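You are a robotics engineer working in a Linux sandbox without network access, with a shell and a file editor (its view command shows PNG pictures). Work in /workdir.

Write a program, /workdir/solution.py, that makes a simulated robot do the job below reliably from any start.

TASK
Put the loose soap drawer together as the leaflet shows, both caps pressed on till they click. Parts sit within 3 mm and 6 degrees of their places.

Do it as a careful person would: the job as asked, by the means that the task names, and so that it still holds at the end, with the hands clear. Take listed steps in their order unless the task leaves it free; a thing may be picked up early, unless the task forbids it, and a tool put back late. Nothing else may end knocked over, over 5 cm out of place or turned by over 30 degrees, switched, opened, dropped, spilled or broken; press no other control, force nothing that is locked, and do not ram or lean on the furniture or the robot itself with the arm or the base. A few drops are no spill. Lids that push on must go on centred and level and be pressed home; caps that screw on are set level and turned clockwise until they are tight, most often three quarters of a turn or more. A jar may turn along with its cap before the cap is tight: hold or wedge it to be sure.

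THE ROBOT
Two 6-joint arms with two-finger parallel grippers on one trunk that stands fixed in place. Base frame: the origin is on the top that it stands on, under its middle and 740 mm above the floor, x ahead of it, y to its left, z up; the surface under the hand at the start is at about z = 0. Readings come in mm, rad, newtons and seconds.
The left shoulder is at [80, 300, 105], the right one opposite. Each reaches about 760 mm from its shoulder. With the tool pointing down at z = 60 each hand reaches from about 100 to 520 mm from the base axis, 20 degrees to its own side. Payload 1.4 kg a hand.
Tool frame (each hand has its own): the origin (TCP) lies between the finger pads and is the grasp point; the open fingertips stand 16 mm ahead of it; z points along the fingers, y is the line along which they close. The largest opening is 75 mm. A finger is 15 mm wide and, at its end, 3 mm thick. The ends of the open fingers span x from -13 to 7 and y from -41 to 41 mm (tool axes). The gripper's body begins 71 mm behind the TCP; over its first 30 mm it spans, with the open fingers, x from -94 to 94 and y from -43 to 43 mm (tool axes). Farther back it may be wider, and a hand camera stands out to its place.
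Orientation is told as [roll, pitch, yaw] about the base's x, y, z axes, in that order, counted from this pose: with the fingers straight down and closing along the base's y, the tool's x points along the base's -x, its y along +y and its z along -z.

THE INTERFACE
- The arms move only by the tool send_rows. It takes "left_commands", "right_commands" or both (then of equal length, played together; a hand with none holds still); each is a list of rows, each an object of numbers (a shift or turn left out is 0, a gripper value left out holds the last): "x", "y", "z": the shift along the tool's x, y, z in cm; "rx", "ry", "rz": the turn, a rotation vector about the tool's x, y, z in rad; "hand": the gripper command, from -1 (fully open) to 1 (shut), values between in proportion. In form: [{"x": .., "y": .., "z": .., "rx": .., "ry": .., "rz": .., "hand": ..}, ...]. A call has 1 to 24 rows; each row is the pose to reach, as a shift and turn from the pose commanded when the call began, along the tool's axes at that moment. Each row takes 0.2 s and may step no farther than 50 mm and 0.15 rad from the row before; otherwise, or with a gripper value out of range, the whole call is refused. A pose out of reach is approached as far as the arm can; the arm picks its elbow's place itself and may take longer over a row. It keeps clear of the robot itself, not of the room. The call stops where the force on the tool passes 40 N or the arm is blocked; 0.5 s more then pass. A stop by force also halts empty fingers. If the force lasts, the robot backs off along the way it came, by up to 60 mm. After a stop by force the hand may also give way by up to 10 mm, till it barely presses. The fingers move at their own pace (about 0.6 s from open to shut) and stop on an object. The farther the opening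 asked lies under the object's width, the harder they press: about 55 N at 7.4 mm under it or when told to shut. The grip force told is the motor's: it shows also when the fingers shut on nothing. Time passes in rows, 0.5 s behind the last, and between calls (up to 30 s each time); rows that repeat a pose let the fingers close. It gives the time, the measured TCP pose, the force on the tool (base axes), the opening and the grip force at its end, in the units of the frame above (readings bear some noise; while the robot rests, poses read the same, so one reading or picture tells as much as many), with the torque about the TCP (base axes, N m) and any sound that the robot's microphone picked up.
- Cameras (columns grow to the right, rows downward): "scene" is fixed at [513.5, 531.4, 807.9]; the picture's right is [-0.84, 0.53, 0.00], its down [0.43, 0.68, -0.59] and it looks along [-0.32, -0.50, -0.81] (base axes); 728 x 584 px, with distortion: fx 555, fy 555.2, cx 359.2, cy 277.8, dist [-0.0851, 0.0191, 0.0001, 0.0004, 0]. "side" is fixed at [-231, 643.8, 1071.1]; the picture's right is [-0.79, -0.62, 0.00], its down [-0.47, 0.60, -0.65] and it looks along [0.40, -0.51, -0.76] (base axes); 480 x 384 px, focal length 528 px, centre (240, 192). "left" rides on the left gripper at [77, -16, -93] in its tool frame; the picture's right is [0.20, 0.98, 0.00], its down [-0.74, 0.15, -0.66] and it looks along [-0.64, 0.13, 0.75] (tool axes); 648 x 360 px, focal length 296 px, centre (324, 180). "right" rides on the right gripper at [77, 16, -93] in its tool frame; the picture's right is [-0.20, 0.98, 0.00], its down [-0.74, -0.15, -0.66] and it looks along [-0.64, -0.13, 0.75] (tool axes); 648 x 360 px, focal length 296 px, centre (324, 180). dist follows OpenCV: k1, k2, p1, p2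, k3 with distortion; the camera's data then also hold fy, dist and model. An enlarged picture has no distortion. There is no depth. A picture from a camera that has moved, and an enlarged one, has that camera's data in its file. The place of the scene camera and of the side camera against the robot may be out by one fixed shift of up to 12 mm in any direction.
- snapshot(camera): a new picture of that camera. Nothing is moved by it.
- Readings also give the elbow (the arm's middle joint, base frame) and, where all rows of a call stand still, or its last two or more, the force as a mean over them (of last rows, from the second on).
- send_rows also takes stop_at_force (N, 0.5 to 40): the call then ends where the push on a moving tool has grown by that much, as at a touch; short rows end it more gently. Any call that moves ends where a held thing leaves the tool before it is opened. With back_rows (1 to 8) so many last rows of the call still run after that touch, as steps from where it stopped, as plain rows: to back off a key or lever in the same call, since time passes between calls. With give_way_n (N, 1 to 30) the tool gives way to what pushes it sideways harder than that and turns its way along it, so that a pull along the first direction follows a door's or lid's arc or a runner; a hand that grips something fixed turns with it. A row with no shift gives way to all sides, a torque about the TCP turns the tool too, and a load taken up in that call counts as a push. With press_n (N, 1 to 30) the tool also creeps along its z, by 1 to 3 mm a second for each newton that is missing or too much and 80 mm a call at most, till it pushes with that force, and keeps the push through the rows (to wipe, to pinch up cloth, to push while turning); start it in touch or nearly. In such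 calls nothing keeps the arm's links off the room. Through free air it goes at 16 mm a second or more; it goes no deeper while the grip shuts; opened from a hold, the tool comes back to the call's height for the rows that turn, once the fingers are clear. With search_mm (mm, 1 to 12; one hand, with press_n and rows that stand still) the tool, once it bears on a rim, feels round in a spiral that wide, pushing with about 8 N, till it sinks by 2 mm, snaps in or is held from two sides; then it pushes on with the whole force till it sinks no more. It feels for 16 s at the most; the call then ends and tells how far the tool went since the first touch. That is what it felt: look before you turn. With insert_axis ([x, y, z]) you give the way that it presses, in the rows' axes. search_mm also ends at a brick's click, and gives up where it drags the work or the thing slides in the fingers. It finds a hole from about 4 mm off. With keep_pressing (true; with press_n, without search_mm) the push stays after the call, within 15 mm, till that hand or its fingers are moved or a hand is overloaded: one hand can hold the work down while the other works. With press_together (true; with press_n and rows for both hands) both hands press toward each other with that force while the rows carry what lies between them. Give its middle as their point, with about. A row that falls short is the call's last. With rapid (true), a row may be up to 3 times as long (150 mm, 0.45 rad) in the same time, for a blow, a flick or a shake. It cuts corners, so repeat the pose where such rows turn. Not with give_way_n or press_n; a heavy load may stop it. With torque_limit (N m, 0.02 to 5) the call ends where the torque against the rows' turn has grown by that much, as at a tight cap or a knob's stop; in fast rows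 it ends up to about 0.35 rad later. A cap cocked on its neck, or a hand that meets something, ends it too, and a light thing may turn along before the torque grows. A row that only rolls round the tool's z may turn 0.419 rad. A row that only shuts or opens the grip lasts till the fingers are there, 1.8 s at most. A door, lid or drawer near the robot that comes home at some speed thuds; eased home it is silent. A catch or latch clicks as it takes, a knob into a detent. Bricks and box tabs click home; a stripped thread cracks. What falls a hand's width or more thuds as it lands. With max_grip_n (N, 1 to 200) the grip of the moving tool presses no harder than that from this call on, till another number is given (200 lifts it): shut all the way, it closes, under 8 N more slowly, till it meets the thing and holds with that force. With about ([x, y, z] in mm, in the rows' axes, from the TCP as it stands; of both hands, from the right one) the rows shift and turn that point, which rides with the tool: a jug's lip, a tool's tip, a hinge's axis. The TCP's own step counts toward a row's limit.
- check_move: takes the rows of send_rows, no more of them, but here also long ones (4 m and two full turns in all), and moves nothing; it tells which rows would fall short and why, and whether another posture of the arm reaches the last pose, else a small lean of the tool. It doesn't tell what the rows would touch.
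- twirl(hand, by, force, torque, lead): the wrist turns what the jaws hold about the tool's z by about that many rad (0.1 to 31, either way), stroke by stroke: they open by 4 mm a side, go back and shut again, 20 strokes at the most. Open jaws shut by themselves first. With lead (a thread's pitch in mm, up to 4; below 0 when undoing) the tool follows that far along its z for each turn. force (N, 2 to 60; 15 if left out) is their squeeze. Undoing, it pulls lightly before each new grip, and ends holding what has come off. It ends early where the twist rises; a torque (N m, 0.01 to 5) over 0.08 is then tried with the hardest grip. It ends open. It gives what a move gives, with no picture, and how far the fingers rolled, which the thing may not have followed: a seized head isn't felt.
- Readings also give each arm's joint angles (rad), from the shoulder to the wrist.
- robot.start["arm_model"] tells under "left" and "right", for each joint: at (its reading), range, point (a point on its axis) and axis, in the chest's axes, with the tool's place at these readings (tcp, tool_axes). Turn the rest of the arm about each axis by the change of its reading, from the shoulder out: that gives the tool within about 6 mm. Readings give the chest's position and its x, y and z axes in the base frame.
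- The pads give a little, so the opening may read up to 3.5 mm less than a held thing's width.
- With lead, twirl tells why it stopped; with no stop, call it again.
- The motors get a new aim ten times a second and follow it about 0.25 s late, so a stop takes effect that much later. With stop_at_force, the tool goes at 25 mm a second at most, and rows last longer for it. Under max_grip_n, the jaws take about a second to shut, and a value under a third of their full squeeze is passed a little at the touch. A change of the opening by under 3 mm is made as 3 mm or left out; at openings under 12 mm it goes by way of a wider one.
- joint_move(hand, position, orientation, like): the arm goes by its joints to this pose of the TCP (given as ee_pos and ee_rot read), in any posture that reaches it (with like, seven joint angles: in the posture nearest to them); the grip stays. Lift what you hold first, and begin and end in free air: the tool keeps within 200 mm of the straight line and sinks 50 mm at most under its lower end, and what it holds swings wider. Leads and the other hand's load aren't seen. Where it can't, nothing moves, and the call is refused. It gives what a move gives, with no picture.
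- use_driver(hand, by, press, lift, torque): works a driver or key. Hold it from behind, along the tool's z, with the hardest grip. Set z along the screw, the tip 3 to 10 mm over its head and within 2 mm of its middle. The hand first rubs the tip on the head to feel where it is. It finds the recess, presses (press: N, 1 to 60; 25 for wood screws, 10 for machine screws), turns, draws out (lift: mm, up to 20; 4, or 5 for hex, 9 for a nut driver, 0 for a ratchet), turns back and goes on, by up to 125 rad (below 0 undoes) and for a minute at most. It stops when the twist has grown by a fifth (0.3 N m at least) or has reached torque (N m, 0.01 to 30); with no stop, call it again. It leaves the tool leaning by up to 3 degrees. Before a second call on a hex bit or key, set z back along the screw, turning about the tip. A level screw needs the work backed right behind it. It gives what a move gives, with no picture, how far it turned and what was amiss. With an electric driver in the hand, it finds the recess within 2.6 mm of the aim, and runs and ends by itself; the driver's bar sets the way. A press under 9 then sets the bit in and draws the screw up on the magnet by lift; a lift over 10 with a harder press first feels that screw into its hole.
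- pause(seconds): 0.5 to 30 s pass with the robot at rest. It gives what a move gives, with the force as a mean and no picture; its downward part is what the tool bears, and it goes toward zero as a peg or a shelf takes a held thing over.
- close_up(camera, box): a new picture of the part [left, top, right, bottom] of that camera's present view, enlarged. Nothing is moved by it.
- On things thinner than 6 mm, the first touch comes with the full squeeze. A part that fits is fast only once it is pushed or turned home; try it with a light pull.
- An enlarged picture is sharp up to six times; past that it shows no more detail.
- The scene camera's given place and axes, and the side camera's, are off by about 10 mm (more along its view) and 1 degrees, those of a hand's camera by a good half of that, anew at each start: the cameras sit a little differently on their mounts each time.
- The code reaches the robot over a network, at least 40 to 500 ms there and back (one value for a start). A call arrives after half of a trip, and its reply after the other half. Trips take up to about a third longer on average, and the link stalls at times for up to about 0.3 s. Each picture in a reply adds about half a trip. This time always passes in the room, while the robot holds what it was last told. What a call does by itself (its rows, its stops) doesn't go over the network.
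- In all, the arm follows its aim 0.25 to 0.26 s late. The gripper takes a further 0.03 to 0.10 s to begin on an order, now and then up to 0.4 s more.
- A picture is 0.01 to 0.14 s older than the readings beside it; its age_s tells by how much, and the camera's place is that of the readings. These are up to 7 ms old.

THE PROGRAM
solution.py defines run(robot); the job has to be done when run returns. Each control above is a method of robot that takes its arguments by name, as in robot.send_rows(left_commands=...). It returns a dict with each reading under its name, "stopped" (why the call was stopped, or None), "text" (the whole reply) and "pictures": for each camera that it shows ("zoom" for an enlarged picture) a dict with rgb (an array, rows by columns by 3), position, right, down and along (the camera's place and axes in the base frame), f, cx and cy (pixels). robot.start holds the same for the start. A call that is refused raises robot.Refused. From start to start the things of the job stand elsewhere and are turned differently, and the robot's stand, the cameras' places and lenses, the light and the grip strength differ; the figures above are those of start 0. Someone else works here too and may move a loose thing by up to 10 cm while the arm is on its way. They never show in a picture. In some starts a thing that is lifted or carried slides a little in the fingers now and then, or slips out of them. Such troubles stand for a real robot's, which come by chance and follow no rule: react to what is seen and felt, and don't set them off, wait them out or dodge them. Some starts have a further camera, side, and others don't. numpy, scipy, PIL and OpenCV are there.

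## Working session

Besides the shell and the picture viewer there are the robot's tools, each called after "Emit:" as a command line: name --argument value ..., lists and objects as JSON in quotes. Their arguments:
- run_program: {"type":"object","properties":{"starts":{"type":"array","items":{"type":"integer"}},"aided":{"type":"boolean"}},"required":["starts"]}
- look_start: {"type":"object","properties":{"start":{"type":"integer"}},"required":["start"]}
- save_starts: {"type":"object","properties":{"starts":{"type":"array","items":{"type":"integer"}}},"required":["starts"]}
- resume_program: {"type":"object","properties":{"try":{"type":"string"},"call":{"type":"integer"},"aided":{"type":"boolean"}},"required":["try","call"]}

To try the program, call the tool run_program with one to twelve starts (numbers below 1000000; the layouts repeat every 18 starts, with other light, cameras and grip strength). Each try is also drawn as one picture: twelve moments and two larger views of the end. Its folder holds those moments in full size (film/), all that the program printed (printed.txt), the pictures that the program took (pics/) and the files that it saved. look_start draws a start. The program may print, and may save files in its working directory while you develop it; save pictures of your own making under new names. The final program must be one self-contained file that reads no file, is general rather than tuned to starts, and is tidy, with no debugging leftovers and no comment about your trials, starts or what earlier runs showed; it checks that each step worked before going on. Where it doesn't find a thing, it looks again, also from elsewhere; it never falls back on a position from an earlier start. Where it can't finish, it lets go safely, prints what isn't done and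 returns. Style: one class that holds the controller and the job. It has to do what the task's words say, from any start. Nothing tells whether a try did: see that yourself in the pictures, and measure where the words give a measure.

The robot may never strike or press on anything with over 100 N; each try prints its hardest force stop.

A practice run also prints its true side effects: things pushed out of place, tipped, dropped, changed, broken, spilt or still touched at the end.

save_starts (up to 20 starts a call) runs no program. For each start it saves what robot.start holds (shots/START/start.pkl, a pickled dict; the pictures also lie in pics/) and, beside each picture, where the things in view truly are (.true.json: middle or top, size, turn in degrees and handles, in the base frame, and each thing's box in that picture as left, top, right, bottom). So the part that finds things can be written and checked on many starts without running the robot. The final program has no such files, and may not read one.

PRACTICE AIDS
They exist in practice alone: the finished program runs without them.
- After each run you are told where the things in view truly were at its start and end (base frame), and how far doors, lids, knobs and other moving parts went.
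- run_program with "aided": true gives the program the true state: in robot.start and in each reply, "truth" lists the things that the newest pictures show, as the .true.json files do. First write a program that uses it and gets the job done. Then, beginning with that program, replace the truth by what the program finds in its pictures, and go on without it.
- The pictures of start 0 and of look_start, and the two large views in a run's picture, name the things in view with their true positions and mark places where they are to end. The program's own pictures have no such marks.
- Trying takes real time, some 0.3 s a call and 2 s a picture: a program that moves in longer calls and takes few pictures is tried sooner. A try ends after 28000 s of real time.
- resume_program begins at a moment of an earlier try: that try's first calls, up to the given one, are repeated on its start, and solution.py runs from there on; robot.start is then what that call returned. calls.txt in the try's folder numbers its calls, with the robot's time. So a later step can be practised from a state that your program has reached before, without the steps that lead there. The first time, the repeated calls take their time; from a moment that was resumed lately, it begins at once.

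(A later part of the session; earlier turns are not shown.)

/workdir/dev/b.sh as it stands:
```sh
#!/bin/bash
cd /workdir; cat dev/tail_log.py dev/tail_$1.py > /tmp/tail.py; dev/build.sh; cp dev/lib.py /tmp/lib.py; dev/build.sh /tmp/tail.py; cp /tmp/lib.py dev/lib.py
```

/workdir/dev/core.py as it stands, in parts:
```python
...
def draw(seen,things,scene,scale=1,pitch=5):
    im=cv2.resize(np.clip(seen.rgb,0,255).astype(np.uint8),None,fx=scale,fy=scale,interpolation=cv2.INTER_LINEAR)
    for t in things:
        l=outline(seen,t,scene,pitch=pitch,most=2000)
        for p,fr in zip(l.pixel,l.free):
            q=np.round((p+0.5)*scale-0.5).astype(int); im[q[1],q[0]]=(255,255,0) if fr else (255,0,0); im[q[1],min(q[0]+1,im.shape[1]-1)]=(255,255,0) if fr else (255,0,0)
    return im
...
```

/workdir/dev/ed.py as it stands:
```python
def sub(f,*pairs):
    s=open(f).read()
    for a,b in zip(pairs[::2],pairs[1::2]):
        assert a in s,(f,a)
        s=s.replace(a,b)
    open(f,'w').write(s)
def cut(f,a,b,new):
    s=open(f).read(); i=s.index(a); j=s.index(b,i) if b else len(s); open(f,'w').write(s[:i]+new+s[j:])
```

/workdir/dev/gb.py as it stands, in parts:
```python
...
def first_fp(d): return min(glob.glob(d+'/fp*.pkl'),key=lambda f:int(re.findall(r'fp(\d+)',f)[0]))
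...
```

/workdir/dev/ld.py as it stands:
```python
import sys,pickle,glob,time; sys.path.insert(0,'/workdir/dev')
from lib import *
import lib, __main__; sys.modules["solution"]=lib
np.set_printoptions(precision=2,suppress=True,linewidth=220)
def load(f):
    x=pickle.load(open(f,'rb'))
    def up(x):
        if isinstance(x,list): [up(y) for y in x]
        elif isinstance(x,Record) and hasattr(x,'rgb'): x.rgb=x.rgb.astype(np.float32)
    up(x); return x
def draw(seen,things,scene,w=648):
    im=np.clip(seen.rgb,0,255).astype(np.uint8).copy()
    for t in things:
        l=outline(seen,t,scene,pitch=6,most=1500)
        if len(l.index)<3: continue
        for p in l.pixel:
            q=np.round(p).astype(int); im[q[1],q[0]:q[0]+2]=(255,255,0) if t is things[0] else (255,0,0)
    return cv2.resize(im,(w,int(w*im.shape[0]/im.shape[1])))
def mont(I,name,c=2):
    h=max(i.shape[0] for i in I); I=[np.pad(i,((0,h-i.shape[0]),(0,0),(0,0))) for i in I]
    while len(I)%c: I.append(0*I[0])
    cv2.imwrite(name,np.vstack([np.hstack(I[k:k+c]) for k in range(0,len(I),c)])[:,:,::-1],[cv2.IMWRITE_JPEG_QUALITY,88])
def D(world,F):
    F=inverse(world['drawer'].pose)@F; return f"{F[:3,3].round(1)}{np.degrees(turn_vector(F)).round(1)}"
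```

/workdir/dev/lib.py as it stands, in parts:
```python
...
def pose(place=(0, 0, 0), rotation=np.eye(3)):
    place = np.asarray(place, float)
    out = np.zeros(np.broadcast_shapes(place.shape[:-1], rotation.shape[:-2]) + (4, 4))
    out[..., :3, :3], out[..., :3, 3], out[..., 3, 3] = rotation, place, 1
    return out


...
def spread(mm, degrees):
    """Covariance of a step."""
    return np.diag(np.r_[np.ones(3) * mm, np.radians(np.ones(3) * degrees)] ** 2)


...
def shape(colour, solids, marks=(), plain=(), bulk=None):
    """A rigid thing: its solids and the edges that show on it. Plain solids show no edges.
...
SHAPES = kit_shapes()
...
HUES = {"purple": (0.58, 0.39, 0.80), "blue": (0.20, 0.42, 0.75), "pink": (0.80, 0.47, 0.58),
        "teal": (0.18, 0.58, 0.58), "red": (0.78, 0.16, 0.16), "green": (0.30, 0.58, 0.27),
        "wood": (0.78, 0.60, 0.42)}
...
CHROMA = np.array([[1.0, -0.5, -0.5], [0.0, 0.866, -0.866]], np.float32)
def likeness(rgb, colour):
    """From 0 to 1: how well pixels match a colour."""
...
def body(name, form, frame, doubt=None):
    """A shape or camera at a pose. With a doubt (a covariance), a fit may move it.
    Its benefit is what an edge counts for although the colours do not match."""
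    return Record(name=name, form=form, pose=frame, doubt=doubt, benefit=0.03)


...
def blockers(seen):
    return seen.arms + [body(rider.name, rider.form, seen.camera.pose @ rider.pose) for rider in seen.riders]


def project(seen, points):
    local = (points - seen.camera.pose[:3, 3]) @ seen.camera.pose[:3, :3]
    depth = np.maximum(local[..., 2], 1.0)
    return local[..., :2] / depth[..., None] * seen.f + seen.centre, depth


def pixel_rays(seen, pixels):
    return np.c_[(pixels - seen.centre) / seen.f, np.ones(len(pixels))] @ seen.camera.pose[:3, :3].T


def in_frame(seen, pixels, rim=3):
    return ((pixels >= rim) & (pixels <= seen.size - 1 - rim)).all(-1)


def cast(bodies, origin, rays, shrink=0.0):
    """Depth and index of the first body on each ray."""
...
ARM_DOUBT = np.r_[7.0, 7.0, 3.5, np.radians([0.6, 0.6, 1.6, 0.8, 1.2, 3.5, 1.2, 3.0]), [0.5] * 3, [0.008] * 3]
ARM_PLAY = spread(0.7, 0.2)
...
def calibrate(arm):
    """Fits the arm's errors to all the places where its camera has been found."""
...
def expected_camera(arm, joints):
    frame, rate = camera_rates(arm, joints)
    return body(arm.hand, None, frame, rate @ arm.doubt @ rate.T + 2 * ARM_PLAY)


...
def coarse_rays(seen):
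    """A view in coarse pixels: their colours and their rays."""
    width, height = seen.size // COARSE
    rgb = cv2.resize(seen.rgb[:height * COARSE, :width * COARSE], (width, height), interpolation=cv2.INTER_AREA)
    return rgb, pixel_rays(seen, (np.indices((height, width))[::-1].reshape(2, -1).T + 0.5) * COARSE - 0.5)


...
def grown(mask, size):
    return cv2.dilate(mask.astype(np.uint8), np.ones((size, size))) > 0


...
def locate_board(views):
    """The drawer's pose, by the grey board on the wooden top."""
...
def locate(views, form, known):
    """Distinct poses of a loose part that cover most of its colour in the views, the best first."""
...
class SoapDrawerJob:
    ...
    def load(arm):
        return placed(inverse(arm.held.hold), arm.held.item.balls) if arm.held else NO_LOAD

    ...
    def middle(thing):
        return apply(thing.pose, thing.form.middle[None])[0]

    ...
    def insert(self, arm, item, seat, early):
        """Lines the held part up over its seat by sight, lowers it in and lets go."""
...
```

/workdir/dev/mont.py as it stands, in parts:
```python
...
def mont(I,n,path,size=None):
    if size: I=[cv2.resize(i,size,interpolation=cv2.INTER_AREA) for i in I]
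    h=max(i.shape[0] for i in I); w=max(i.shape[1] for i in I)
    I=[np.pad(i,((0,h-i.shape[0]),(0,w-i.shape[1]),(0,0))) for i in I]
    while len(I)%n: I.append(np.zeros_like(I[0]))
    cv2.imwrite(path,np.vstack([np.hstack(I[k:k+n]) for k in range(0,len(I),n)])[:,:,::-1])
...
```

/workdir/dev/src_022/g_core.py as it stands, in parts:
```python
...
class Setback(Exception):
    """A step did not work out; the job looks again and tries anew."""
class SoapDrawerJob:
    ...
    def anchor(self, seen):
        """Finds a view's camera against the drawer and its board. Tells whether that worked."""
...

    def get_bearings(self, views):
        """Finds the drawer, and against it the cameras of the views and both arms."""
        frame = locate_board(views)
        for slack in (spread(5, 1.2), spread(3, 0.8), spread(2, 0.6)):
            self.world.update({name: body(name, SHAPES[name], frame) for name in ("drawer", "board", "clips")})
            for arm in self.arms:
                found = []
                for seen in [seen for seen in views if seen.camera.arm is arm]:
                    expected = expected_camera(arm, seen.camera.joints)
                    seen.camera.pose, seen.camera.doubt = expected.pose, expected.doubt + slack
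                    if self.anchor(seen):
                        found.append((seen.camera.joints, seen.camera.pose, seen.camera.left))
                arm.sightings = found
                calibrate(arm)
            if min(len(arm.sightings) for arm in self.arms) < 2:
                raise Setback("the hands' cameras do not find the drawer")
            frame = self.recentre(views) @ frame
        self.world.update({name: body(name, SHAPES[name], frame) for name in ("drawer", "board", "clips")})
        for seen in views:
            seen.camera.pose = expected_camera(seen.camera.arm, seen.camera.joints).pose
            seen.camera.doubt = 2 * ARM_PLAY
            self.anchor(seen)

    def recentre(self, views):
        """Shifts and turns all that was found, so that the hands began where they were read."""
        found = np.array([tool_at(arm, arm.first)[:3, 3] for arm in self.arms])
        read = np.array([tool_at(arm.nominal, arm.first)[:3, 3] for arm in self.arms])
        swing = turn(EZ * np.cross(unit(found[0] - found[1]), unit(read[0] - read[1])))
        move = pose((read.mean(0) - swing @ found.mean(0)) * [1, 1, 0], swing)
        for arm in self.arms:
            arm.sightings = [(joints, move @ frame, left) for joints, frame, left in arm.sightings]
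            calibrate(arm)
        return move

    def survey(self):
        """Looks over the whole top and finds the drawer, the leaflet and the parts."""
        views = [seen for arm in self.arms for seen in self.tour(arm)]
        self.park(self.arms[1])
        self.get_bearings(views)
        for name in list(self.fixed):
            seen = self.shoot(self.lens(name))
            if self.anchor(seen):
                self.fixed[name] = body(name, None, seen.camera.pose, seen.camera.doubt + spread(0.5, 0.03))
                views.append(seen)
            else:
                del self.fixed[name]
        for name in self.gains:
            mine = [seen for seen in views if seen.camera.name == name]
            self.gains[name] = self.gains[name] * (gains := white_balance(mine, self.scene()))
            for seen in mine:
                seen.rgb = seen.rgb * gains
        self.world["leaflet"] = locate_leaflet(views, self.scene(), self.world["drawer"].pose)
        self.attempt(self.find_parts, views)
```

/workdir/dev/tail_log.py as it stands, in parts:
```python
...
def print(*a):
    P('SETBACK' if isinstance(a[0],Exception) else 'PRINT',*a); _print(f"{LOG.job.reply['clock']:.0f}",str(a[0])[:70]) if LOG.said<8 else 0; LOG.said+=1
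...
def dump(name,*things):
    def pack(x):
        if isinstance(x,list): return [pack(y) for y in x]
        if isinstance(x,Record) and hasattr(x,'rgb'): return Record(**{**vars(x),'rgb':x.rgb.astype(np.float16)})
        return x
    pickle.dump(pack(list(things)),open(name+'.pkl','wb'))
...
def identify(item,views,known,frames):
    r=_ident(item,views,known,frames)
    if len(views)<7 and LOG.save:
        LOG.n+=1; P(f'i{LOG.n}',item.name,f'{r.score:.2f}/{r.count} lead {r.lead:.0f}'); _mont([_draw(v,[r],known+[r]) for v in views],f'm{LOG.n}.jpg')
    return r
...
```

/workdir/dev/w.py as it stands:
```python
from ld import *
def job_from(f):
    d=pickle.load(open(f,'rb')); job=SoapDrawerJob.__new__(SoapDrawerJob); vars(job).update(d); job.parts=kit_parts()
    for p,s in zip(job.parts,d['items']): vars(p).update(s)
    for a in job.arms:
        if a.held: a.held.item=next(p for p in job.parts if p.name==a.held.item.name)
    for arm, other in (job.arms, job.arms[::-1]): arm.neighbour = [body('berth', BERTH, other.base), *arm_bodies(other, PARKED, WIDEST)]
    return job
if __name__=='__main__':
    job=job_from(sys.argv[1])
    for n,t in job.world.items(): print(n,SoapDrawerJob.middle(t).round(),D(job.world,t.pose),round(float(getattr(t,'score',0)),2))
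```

```bash
cd /workdir && python - <<'E'
import sys; sys.path.insert(0,'dev')
from ed import *
cut('src/g_core.py','    def get_bearings(self, views):','    def recentre(self, views):','''    def get_bearings(self, views, reach):
        """Finds the drawer, and against it the cameras of the views and both arms. Tells whether all that fits."""
        for arm in self.arms:
            arm.errors, arm.sightings = np.zeros(len(ARM_DOUBT)), []
            calibrate(arm)
        for seen in views:
            seen.camera.pose = expected_camera(seen.camera.arm, seen.camera.joints).pose
        frame = locate_board(views)
        for slack in (spread([5, reach, 5], 1.2), spread(3, 0.8), spread(2, 0.6)):
            self.world.update({name: body(name, SHAPES[name], frame) for name in ("drawer", "board", "clips")})
            for arm in self.arms:
                found = []
                for seen in [seen for seen in views if seen.camera.arm is arm]:
                    expected = expected_camera(arm, seen.camera.joints)
                    seen.camera.pose, seen.camera.doubt = expected.pose, expected.doubt + slack
                    if self.anchor(seen):
                        found.append((seen.camera.joints, seen.camera.pose, seen.camera.left))
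                arm.sightings = found
                calibrate(arm)
            frame = self.recentre() @ frame
        self.world.update({name: body(name, SHAPES[name], frame) for name in ("drawer", "board", "clips")})
        for seen in views:
            seen.camera.pose = expected_camera(seen.camera.arm, seen.camera.joints).pose
            seen.camera.doubt = 2 * ARM_PLAY
            self.anchor(seen)
        return all(sum((seen.camera.score - 0.68) * seen.camera.count for seen in views if seen.camera.arm is arm) > 0
                   for arm in self.arms)

''')
sub('src/g_core.py','def recentre(self, views):','def recentre(self):','''        self.get_bearings(views)
''','''        if not any(self.get_bearings(views, reach) for reach in range(10, 40, 4)):
            raise Setback("the hands' cameras do not find the drawer")
''')
E
cat dev/ed.py; dev/b.sh a; cd dev; sed -i 's/try: job.get_bearings(views); e=..$/try: e="" if job.get_bearings(views,10) else "BAD"/' gb.py; (OMP_NUM_THREADS=1 python gb.py 5 ../runs/022_start1* > /tmp/o1 &  OMP_NUM_THREADS=1 python gb.py 5 ../runs/020_start* >/tmp/o2;  OMP_NUM_THREADS=1 python gb.py 14 ../runs/022_start201 >>/tmp/o2; wait); cat /tmp/o1 /tmp/o2 | wc -l; grep -h BAD /tmp/o1 /tmp/o2; tail -14 /tmp/o2 | cut -c1-90
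```

```text
def sub(f,*pairs):
    s=open(f).read()
    for a,b in zip(pairs[::2],pairs[1::2]):
        assert a in s,(f,a)
        s=s.replace(a,b)
    open(f,'w').write(s)
def cut(f,a,b,new):
    s=open(f).read(); i=s.index(a); j=s.index(b,i) if b else len(s); open(f,'w').write(s[:i]+new+s[j:])
109
022_start201 board [ -8.7 -33.7   0. ][ 0.   0.  -0.1] vs run [-0.   1.3  0. ][0.  0.  0.1] 0.87/347 0.82/440 0.79/357 0.87/194 0.59/183 0.47/365 0.44/611 0.62/334 4s BAD
022_start201 board [-9.5 -9.6  0. ][ 0.   0.  -0.2] vs run [ 0.5 20.9  0. ][0.  0.  0.2] 0
022_start201 board [-9.6 -9.5  0. ][ 0.   0.  -0.3] vs run [ 0.4 21.   0. ][0.  0.  0.1] 0
022_start201 board [-10.5 -14.1   0. ][ 0.   0.  -0.6] vs run [ 0.2 21.   0. ][0.  0.  0.2
022_start201 board [ -9.  -52.6   0. ][ 0.  0. -0.] vs run [ 0.2 20.3  0. ][ 0.  0. -0.] 0
022_start201 board [ -9.2 -52.6   0. ][ 0.   0.  -0.1] vs run [ 0.1 20.3  0. ][ 0.  0. -0.
022_start201 board [-9.7 -9.2  0. ][ 0.   0.  -0.3] vs run [ 0.7 20.7  0. ][0.  0.  0.2] 0
022_start201 board [ -2.6 -46.2   0. ][ 0.   0.  -1.8] vs run [-0.2 20.2  0. ][0. 0. 0.] 0
022_start201 board [-10.  -13.8   0. ][ 0.   0.  -0.3] vs run [ 0.2 20.9  0. ][0.  0.  0.2
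022_start201 board [-10.1 -14.4   0. ][ 0.   0.  -0.3] vs run [ 0.2 20.7  0. ][0.  0.  0.2
022_start201 board [-9.2 -8.8  0. ][ 0.   0.  -0.2] vs run [ 0.2 20.7  0. ][0.  0.  0.1] 0
022_start201 board [-9.4 -9.3  0. ][ 0.   0.  -0.1] vs run [ 0.2 20.9  0. ][0.  0.  0.1] 0
022_start201 board [ -8.7 -33.7   0. ][ 0.   0.  -0.1] vs run [-0.   1.3  0. ][0.  0.  0.1
022_start201 board [-10.4  -9.4   0. ][ 0.   0.  -0.2] vs run [ 1.  20.7  0. ][0.  0.  0.1
022_start201 board [ -8.5 -52.4   0. ][ 0.  0. -0.] vs run [-0.5 20.2  0. ][ 0.   0.  -0.1
```

```bash
cd /workdir && grep -E "catch|look_about|SETBACK" runs/022_start193/log.txt | grep -v look_about | cut -c1-200 | head -50; echo; sed -n 1,60p runs/022_start194/log.txt | cut -c1-200
```

```text
 183.9#63  SETBACK not found: release catch
 281.4#100 SETBACK not found: release catch
 360.8#131 SETBACK not found: release catch
 465.8#172 SETBACK not found: release catch
 954.6#468   i43 release catch 0.64/221 lead 5
 959.3#471   i44 release catch 0.64/329 lead 4
 963.6#474   i45 release catch 0.65/440 lead 5
 971.8#478   i46 release catch 0.59/550 lead 2
 971.8#478  inspected release catch [  88.2 -370.9    8.2][-168.7   60.9   -1.9] 0.59 2.0
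 971.8#478  way release catch right hand_over 3.9 
 971.8#478  take right release catch [-0. -0. -2.] [0. 0. 1.] 18 
 987.7#487  way release catch right hand_over 3.7 
1006.2#491   take left release catch [-3.  2. 21.] [ 0.3  -0.17 -0.94] 18 

  45.9#21 surveyed [('long d', 0.68), ('liquid', 0.68), ('short ', 0.73), ('soften', 0.8), ('siphon', 0.8), ('prewas', 0.7), ('releas', 0.79), ('level ', 0.91), ('front ', 0.95)]
  73.4#23   glance l 0.82/397 [ 0.1 -0.3  0.7]
  80.0#26   glance l 0.83/359 [-0.6 -1.   0.4]
  80.0#27   i1 long divider 0.78/342 lead 59
  80.0#27  inspected long divider [ 30.2 117.6   2.3][  1.3 -73.3 163.8] 0.78 59.0
  80.0#27  work_free
  80.0#27   tight left 1 15 -0.2 [0. 0. 0.] 55
  80.0#27   tight right 1 15 2.1 [0. 0. 0.] 4
  80.0#27   take right long divider [-42.   0.  52.] [-0.34  0.   -0.94] 4 ('TIGHT', array([-84.,  -2.,  67.]), array([-0.19,  0.11, -0.97]))
  95.4#29    glide r [-0.  -0.7 -0.1] [ 0.  -0.1  0. ] F [-2.6 -1.5  0.5]   
  95.4#30    glance r 0.86/301 [ 0.1 -0.1 -0.1]
  95.4#31    m2 ri ri  0.80/38 moved 0.7 [ 30.3 117.5   2.3][  1.1 -74.1 163.5] [0.86, 0.86]
  99.2#32    glide r [-0.1 -0.   0.4] [ 0.  -0.1 -0.2] F [-3.3 -1.   0.5]  {'stop_at_force': 10} 
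  99.2#33    m3 ri  0.65/16 moved None [ 30.3 117.5   2.3][  1.1 -74.1 163.5] [0.88]
  99.2#33 SETBACK the long divider is not seen where it should be
  99.2#33 get_clear
 102.2#34  glide r [-1.6 -1.5  3.2] [0.1 0.2 0.2] F [ 1.7  2.2 -0.1]  {'stop_at_force': 15} 
 104.8#36   glance l 0.83/358 [0.4 0.4 0.2]
 114.4#40   glance r 0.85/551 [-0.2 -0.4 -0.8]
 114.4#41   i4 long divider 0.91/283 lead 73
 114.4#41  inspected long divider [ 30.3 117.6   2.5][  1.5 -74.2 163.5] 0.91 73.0
 114.4#41  work_free
 114.4#41   tight left 1 15 -0.2 [0. 0. 0.] 55
 114.4#41   tight right 1 15 -0.5 [0. 0. 0.] 4
 114.4#41   tight left 54 15 0.8 [0. 6. 0.] 55
 114.4#41   tight right 54 15 1.9 [17. 17.  0.] 4
 114.4#41   drag
 137.8#44    glance l 0.88/375 [0.1 0.1 0.2]
 140.7#45    glide l [-0.2 -0.4  0.7] [-0.1 -0.1 -0. ] F [ 0.9 -0.5  0.8]  {'stop_at_force': 10} 
 142.2#46    glide l [-0.4  0.5 -0.6] [ 0.   0.1 -0.1] F [ 0.6 -0.7  1.3]   
 144.1#47    glide l [-0.3 -0.2 -7.6] [ 0.8  0.4 -0.3] F [-2.   1.1 -0.1]  {'touching': True, 'stop_at_force': 15} stopped in row 6 (left hand): the force on the tool changed by as much
 147.8#48    glide l [3.7 0.6 0.8] [-0.3 -0.9  0.2] F [-1.4  0.1 -0.6]  {'touching': True, 'stop_at_force': 25} 
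 150.4#49    glide l [-0.   1.1  3.6] [-0.2 -0.5  0.1] F [ 0.9 -0.1 -0.5]   
 154.1#51   glance l 0.81/364 [-0.1 -0.4 -0.7]
 161.8#55   glance l 0.80/275 [-0.4 -0.8 -0.1]
 161.8#56   i5 long divider 0.76/288 lead 63
 161.8#56  inspected long divider [ 31.4 131.5   7.1][  -0.4  119.9 -134. ] 0.76 63.0
 161.8#56  work_free
 161.8#56   tight left 1 15 2.5 [0. 0. 0.] 55
 161.8#56   tight right 1 15 -1.2 [0. 0. 0.] 55
 161.8#56   take left long divider [-45. -10.  28.] [0. 1. 0.] 55 ('TIGHT', array([-80., -12.,  28.]), array([-0.1,  1. ,  0. ]))
 178.1#59    glide l [ 0.4 -0.8  2. ] [-0.3 -0.1  0.1] F [ 0.8 -0.5 -0.3]   
 178.1#60    glance l 0.91/226 [-0.1  0.2 -0.5]
 178.1#61    m6 le le  0.86/154 moved 0.4 [ 31.4 131.4   7. ][  -0.3  119.4 -134.2] [0.89, 0.89]
 181.8#62    glide l [-0.2  0.6 -1.4] [ 0.4  0.1 -0. ] F [-0.4 -0.8  0.8]  {'stop_at_force': 10} 
 181.8#63    m7 le  0.90/107 moved 0.5 [ 31.3 131.8   7.1][  -0.2  119.6 -134.1] [0.91]
 183.6#64    glide l [-0.4  0.2 -0.3] [-0.   0.2  0.1] F [-0.2 -0.3  0.2]   
 185.5#65    glide l [-1.2 -0.4 -0.6] [0.1 0.1 0.1] F [-0.5  0.8  0. ]  {'stop_at_force': 10} 
 187.0#66    glide l [-2.   0.2 -1.6] [0.1 0.3 0.1] F [-2.4  1.  -0.2]   
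 188.5#67    glide l [-0.5  0.2 -0.6] [-0.   0.1  0.1] F [ 1.2 -0.2  0.6]   
 189.9#68   got 53.8
 193.9#69   glide l [ 0.1 -1.   0.9] [-0.1  0.  -0.1] F [-0.3  0.  -0.3] [ 31.4 131.9  69.2][   0.1  119.6 -134.3] {'pace': 5, 'stop_at_force': 25} 
 193.9#69  way long divider left hand_over 3.4 
 193.9#69  hand_over
 198.8#70   take right long divider [-6.  0. 52.] [ 0.34  0.   -0.94] 4 
 206.6#74    Traceback (most recent call last):
  File "solution.py", line 2371, in run
    try: job.run()
         ~~~~~~~^^
  File "solution.py", line 2246, in run
```

```bash
cd /workdir && python - <<'E'
import cv2,numpy as np
I=[cv2.imread(f'runs/022_start193/m{k}.jpg') for k in (46,)]+[cv2.imread(f'runs/022_start194/m{k}.jpg') for k in (1,2,3)]
im=np.vstack(I); cv2.imwrite('v/a.jpg',cv2.resize(im,None,fx=0.8,fy=0.8))
E
grep -E "look_about|glance|surveyed" runs/022_start193/log.txt | head -50 | cut -c1-100; ls runs/022_start193/*.pkl
```

```text
  44.2#21   look_about ['release catch']
  73.5#24    glance l 0.88/368 [-0.3 -0.3  0.6]
  85.0#28    glance r 0.92/156 [ 0.2 -0.4  0.5]
  85.0#28   look_about ['release catch']
  89.4#30    glance r 0.86/478 [ 0.1 -0.2  0.1]
  92.8#32    glance r 0.88/410 [-0.5  1.  -1.1]
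  92.8#32   look_about ['release catch']
 102.9#35    glance l 0.98/95 [-0.5 -0.9  0.7]
 111.0#38    glance r 0.98/90 [0.9 0.1 0.7]
 111.0#38   look_about ['release catch']
 115.6#40    glance r 0.90/240 [-0.1  1.1 -0. ]
 125.5#44    glance l 1.02/39 [0. 0. 0.]
 125.5#44   look_about ['release catch']
 129.4#46    glance l 0.95/62 [-0.3 -1.1  0.4]
 136.4#49    glance l 0.91/130 [ 0.1 -1.7  0. ]
 136.4#49   look_about ['release catch']
 143.1#50   look_about ['release catch']
 150.1#52    glance r 0.96/86 [0.  0.8 0.1]
 160.3#55    glance l 0.96/94 [-0.1 -1.2  0.5]
 160.3#55   look_about ['release catch']
 172.9#59    glance r 0.80/162 [-0.2  0.6  0.5]
 183.9#63    glance l 0.85/515 [-0.5 -0.1  0.3]
 183.9#63 surveyed [('long d', 0.76), ('liquid', 0.68), ('short ', 0.64), ('soften', 0.83), ('siphon
 188.1#66   look_about ['release catch']
 191.7#68    glance l 0.85/183 [ 0.  -1.   0.5]
 195.8#70    glance l 0.89/463 [ 0.5  0.5 -0.6]
 195.8#70   look_about ['release catch']
 201.6#72    glance l 1.00/107 [ 0.1 -0.9  0.2]
 212.0#75    glance r 0.86/421 [-0.2  0.4 -0. ]
 212.0#75   look_about ['release catch']
 215.9#77    glance r 0.89/366 [-0.3  0.1 -0.3]
 228.3#81    glance l 0.90/245 [ 0.1 -0.6  0.8]
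 228.3#81   look_about ['release catch']
 232.7#83    glance l 0.89/415 [-0.1  0.1 -0.1]
 236.3#85    glance l 0.83/477 [-1.1 -1.1  0.3]
 236.3#85   look_about ['release catch']
 241.8#87    glance l 0.91/69 [-0.3 -2.1  1. ]
 244.7#89    glance l 0.91/115 [-0.3 -1.2 -0.1]
 244.7#89   look_about ['release catch']
 250.4#91    glance l 0.88/451 [0.  0.2 0.1]
 259.9#94    glance r 0.95/70 [ 0.4 -0.2  1.1]
 259.9#94   look_about ['release catch']
 265.0#95   look_about ['release catch']
 270.8#97    glance l 0.87/169 [ 0.1 -0.1  0.2]
 281.4#100    glance r 0.90/238 [-0.1  1.  -0.1]
 287.1#103   look_about ['release catch']
 291.3#105    glance r 0.90/352 [ 0.3 -0.3  0.3]
 302.3#109    glance l 0.96/252 [-0.  -0.3  0.3]
 302.3#109   look_about ['release catch']
 307.2#111    glance l 0.88/488 [ 0.  -0.4  0.2]
runs/022_start193/ck100.pkl
runs/022_start193/ck131.pkl
runs/022_start193/ck172.pkl
runs/022_start193/ck191.pkl
runs/022_start193/ck197.pkl
runs/022_start193/ck206.pkl
runs/022_start193/ck231.pkl
runs/022_start193/ck237.pkl
runs/022_start193/ck246.pkl
runs/022_start193/ck269.pkl
runs/022_start193/ck276.pkl
runs/022_start193/ck286.pkl
runs/022_start193/ck320.pkl
runs/022_start193/ck326.pkl
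runs/022_start193/ck336.pkl
runs/022_start193/ck359.pkl
runs/022_start193/ck365.pkl
runs/022_start193/ck375.pkl
runs/022_start193/ck384.pkl
runs/022_start193/ck390.pkl
runs/022_start193/ck401.pkl
runs/022_start193/ck423.pkl
runs/022_start193/ck430.pkl
runs/022_start193/ck440.pkl
runs/022_start193/ck462.pkl
runs/022_start193/ck478.pkl
runs/022_start193/ck487.pkl
runs/022_start193/ck63.pkl
runs/022_start193/fp103.pkl
runs/022_start193/fp133.pkl
runs/022_start193/fp175.pkl
runs/022_start193/fp21.pkl
runs/022_start193/fp66.pkl
```

View /workdir/v/a.jpg

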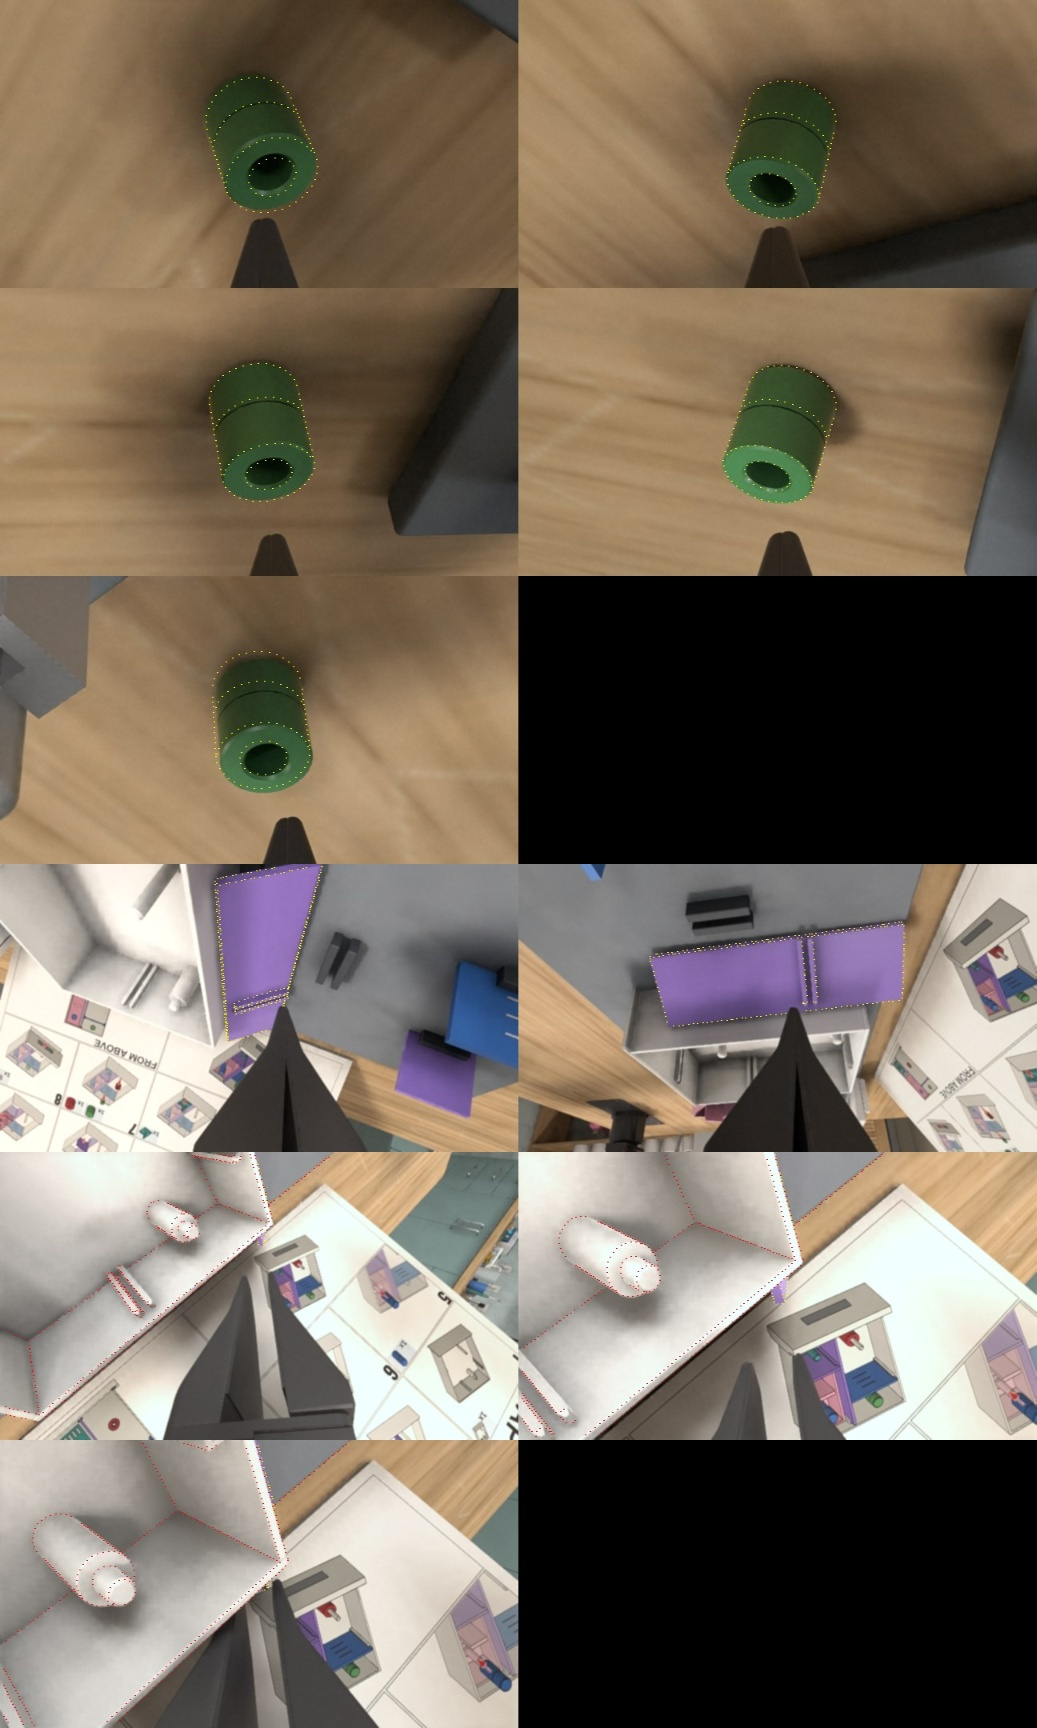

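```bash
cd /workdir/dev && cat > /tmp/a.py <<'E'
import sys; sys.path.insert(0,'/workdir/dev')
from w import *
job=job_from('/workdir/runs/022_start193/ck462.pkl'); t=job.world['release catch']; m=job.middle(t); print(m)
I=[]
for f in ('fp21','fp66'):
    views,world=load(f'/workdir/runs/022_start193/{f}.pkl'); sc=list(world.values())
    for v in views:
        px,d=project(v,m[None]); hit=cast(sc+blockers(v),v.camera.pose[:3,3],pixel_rays(v,px))
        print(v.camera.name,px,d,in_frame(v,px),hit[0]>d-12)
        if in_frame(v,px)[0]: I.append(draw(v,[t],sc+[t]))
    fr=locate(views,t.form,sc); print(len(fr),[x[:3,3] for x in fr])
    if len(fr):
        r=identify(job.parts[6],views,sc,fr); print(r.score,r.count,r.pose[:3,3])
mont(I,'/workdir/v/a.jpg')
E
python /tmp/a.py; ls /workdir/runs/022_start193/pics | sed -n 1,60p | tr '\n' ' '
```

```text
[ 451.61 -351.39    9.25]
left [[  765.05 -1057.55]] [142.74] [False] [ True]
left [[ 161.99 -176.43]] [378.99] [False] [ True]
left [[249.92  41.81]] [468.32] [ True] [ True]
left [[203.1  153.64]] [592.03] [ True] [ True]
right [[398.81 160.6 ]] [382.02] [ True] [ True]
right [[413.7  311.68]] [439.75] [ True] [False]
right [[-101.48  468.56]] [232.68] [False] [ True]
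right [[-74.29 473.95]] [290.07] [False] [ True]
scene [[188.85 423.53]] [1183.52] [ True] [ True]
side [[412.59 333.4 ]] [852.6] [ True] [ True]
0 []
scene [[188.85 423.53]] [1183.52] [ True] [ True]
side [[412.59 333.4 ]] [852.6] [ True] [ True]
0 []
000_left.json 000_left.png 000_right.json 000_right.png 000_scene.json 000_scene.png 000_side.json 000_side.png 004_zoom.json 004_zoom.png 006_zoom.json 006_zoom.png 009_zoom.json 009_zoom.png 011_zoom.json 011_zoom.png 016_zoom.json 016_zoom.png 018_zoom.json 018_zoom.png 021_zoom.json 021_zoom.png 023_zoom.json 023_zoom.png 026_zoom.json 026_zoom.png 027_zoom.json 027_zoom.png 031_zoom.json 031_zoom.png 037_zoom.json 037_zoom.png 039_zoom.json 039_zoom.png 042_zoom.json 042_zoom.png 046_zoom.json 046_zoom.png 050_zoom.json 050_zoom.png 053_zoom.json 053_zoom.png 058_zoom.json 058_zoom.png 061_zoom.json 061_zoom.png 065_zoom.json 065_zoom.png 069_zoom.json 069_zoom.png 073_zoom.json 073_zoom.png 078_zoom.json 078_zoom.png 083_zoom.json 083_zoom.png 085_zoom.json 085_zoom.png 086_zoom.json 086_zoom.png 
```

View /workdir/v/a.jpg

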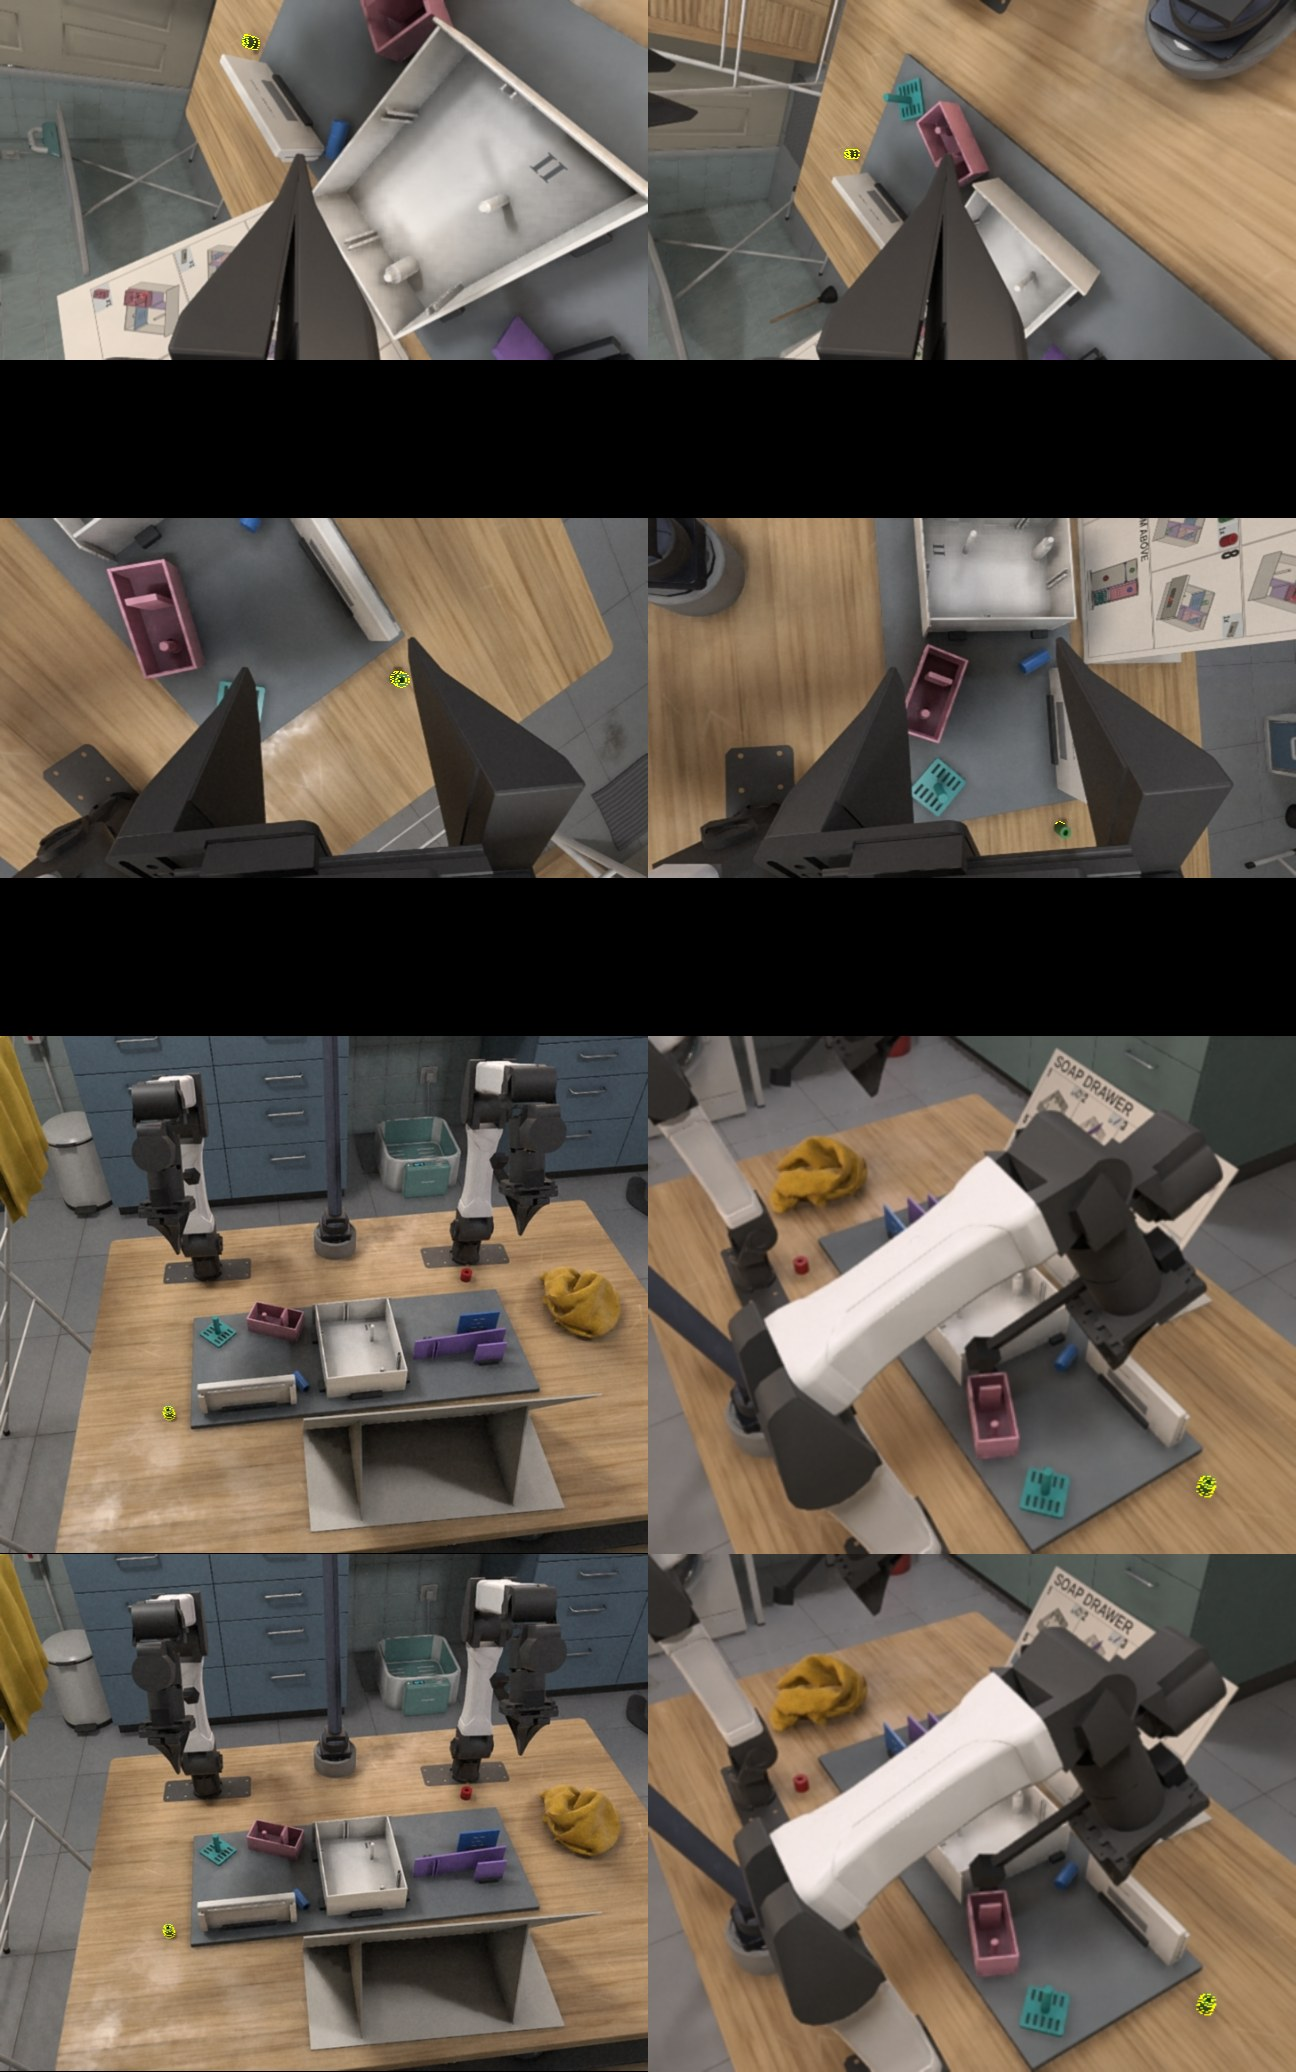

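```bash
cd /workdir/dev && cat > col.py <<'E'
from gb import *
rows=[]
for d in sorted(glob.glob('../runs/02[02]_start*')):
    if '201' in d: continue
    views,world=load(first_fp(d))
    cks=sorted(glob.glob(d+'/ck*.pkl'),key=lambda f:int(re.findall(r'ck(\d+)',f)[0]))
    for f in cks:
        w=pickle.load(open(f,'rb'))['world']
        if len(w)>=15: break
    sc=list(w.values())
    for v in views:
        rgb,rays=coarse_rays(v); B=sc+blockers(v)
        which=cast(B,v.camera.pose[:3,3],rays,1.5)[1].reshape(rgb.shape[:2])
        for k,t in enumerate(B):
            m=which==k
            if t.name in('table','board','drawer'): m=~grown(~m,7)
            if m.sum()>2 and t.name in w: rows.append((d[-3:],v.camera.name,t.name,t.form.colour,rgb[m][np.random.permutation(m.sum())[:1500]]))
pickle.dump(rows,open('/tmp/col.pkl','wb'))
E
python col.py; cat > /tmp/a.py <<'E'
import sys; sys.path.insert(0,'/workdir/dev')
from w import *
rows=pickle.load(open('/tmp/col.pkl','rb'))
def hs(rgb):
    b=rgb.max(1); uv=rgb@CHROMA.T/(b[:,None]+12); return np.degrees(np.arctan2(uv[:,1],uv[:,0])),np.hypot(*uv.T),b
for n in dict.fromkeys(r[2] for r in rows):
    R=[r for r in rows if r[2]==n]; c=R[0][3]
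    if c not in HUES: continue
    h0,s0,_=hs(np.array([HUES[c]])*1e6)
    h,s,b=hs(np.vstack([r[4] for r in R])); h=(h-h0+180)%360-180
    print(n,c,h0,s0,'hue',np.percentile(h,[5,25,50,75,95]).round(),'sat',np.percentile(s,[5,25,50,75,95]))
    per=[]
    for st in dict.fromkeys(r[0] for r in R):
        x=np.vstack([r[4] for r in R if r[0]==st]); h,s,b=hs(x); per.append((round(float(likeness(x,c).mean()),2),st,round(float(np.median((h-h0+180)%360-180))),round(float(np.median(s)),2)))
    print('   ',sorted(per)[:5])
E
python /tmp/a.py
```

```text
Traceback (most recent call last):
  File "/workdir/dev/col.py", line 6, in <module>
    cks=sorted(glob.glob(d+'/ck*.pkl'),key=lambda f:int(re.findall(r'ck(\d+)',f)[0]))
  File "/workdir/dev/col.py", line 6, in <lambda>
    cks=sorted(glob.glob(d+'/ck*.pkl'),key=lambda f:int(re.findall(r'ck(\d+)',f)[0]))
                                                        ~~~~~~~~~~~~~~~~~~~~~~~~^^^
IndexError: list index out of range
Traceback (most recent call last):
  File "/tmp/a.py", line 3, in <module>
    rows=pickle.load(open('/tmp/col.pkl','rb'))
                     ~~~~^^^^^^^^^^^^^^^^^^^^^
FileNotFoundError: [Errno 2] No such file or directory: '/tmp/col.pkl'
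```

```bash
cd /workdir/dev && ls ../runs/020_start180/*.pkl | head -5; sed -i "s/key=lambda f:int(re.findall(r'ck(\\\\d+)',f)\[0\]))/key=lambda f:pickle.load(open(f,'rb'))['calls'])/" col.py && python col.py; python /tmp/a.py
```

```text
../runs/020_start180/bw100.pkl
../runs/020_start180/bw110.pkl
../runs/020_start180/bw123.pkl
../runs/020_start180/bw157.pkl
../runs/020_start180/bw166.pkl
table wood [30.] [0.4] hue [-1.  1.  2.  3.  8.] sat [0.05 0.29 0.32 0.33 0.37]
    [(0.8, '181', 3, 0.3), (0.85, '188', 3, 0.3), (0.86, '182', 2, 0.31), (0.86, '183', 3, 0.31), (0.86, '184', 2, 0.31)]
long divider purple [-92.42] [0.44] hue [ -7.  -3.  -1.   1. 127.] sat [0.04 0.28 0.31 0.33 0.34]
    [(0.0, '182', 129, 0.05), (0.0, '188', 123, 0.02), (0.81, '198', 1, 0.27), (0.84, '180', 0, 0.3), (0.86, '190', -6, 0.32)]
liquid gate blue [-143.41] [0.64] hue [-176.   -1.    1.    6.  178.] sat [0.04 0.1  0.4  0.47 0.52]
    [(0.0, '182', 176, 0.07), (0.0, '188', 174, 0.05), (0.47, '198', 2, 0.4), (0.48, '184', 1, 0.4), (0.51, '183', 2, 0.42)]
short divider purple [-92.42] [0.44] hue [ -8.  -4.   1.  10. 130.] sat [0.03 0.12 0.3  0.32 0.35]
    [(0.0, '182', 128, 0.04), (0.0, '188', 124, 0.03), (0.81, '180', -2, 0.3), (0.82, '181', 0, 0.31), (0.82, '184', -4, 0.31)]
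softener cup pink [-19.11] [0.36] hue [-1.  3.  6.  8. 51.] sat [0.08 0.25 0.28 0.32 0.37]
    [(0.0, '182', 54, 0.07), (0.0, '188', 53, 0.06), (0.84, '184', 4, 0.27), (0.88, '187', 5, 0.29), (0.88, '192', 5, 0.29)]
siphon cap blue [-143.41] [0.64] hue [ -2.  -1.  -0.   2. 176.] sat [0.07 0.41 0.47 0.5  0.52]
    [(0.0, '182', 176, 0.07), (0.0, '188', 176, 0.08), (0.63, '190', 0, 0.44), (0.69, '185', -1, 0.47), (0.69, '194', -1, 0.45)]
prewash sieve teal [180.] [0.69] hue [-149.   -5.   -2.   -1.    1.] sat [0.03 0.28 0.41 0.47 0.53]
    [(0.0, '182', -145, 0.05), (0.0, '188', -149, 0.03), (0.52, '181', 0, 0.3), (0.65, '195', -3, 0.38), (0.66, '184', 0, 0.39)]
release catch green [114.97] [0.51] hue [-82.  -4.   3.   5.   9.] sat [0.06 0.27 0.31 0.34 0.36]
    [(0.0, '182', -81, 0.08), (0.0, '188', -83, 0.06), (0.44, '193', -13, 0.34), (0.5, '187', 4, 0.29), (0.51, '190', 5, 0.3)]
level float red [0.] [0.79] hue [-2. -1.  2. 16. 38.] sat [0.03 0.11 0.59 0.66 0.7 ]
    [(0.0, '182', 36, 0.05), (0.0, '188', 30, 0.03), (0.72, '197', 0, 0.58), (0.79, '181', -1, 0.59), (0.79, '185', 0, 0.6)]
```

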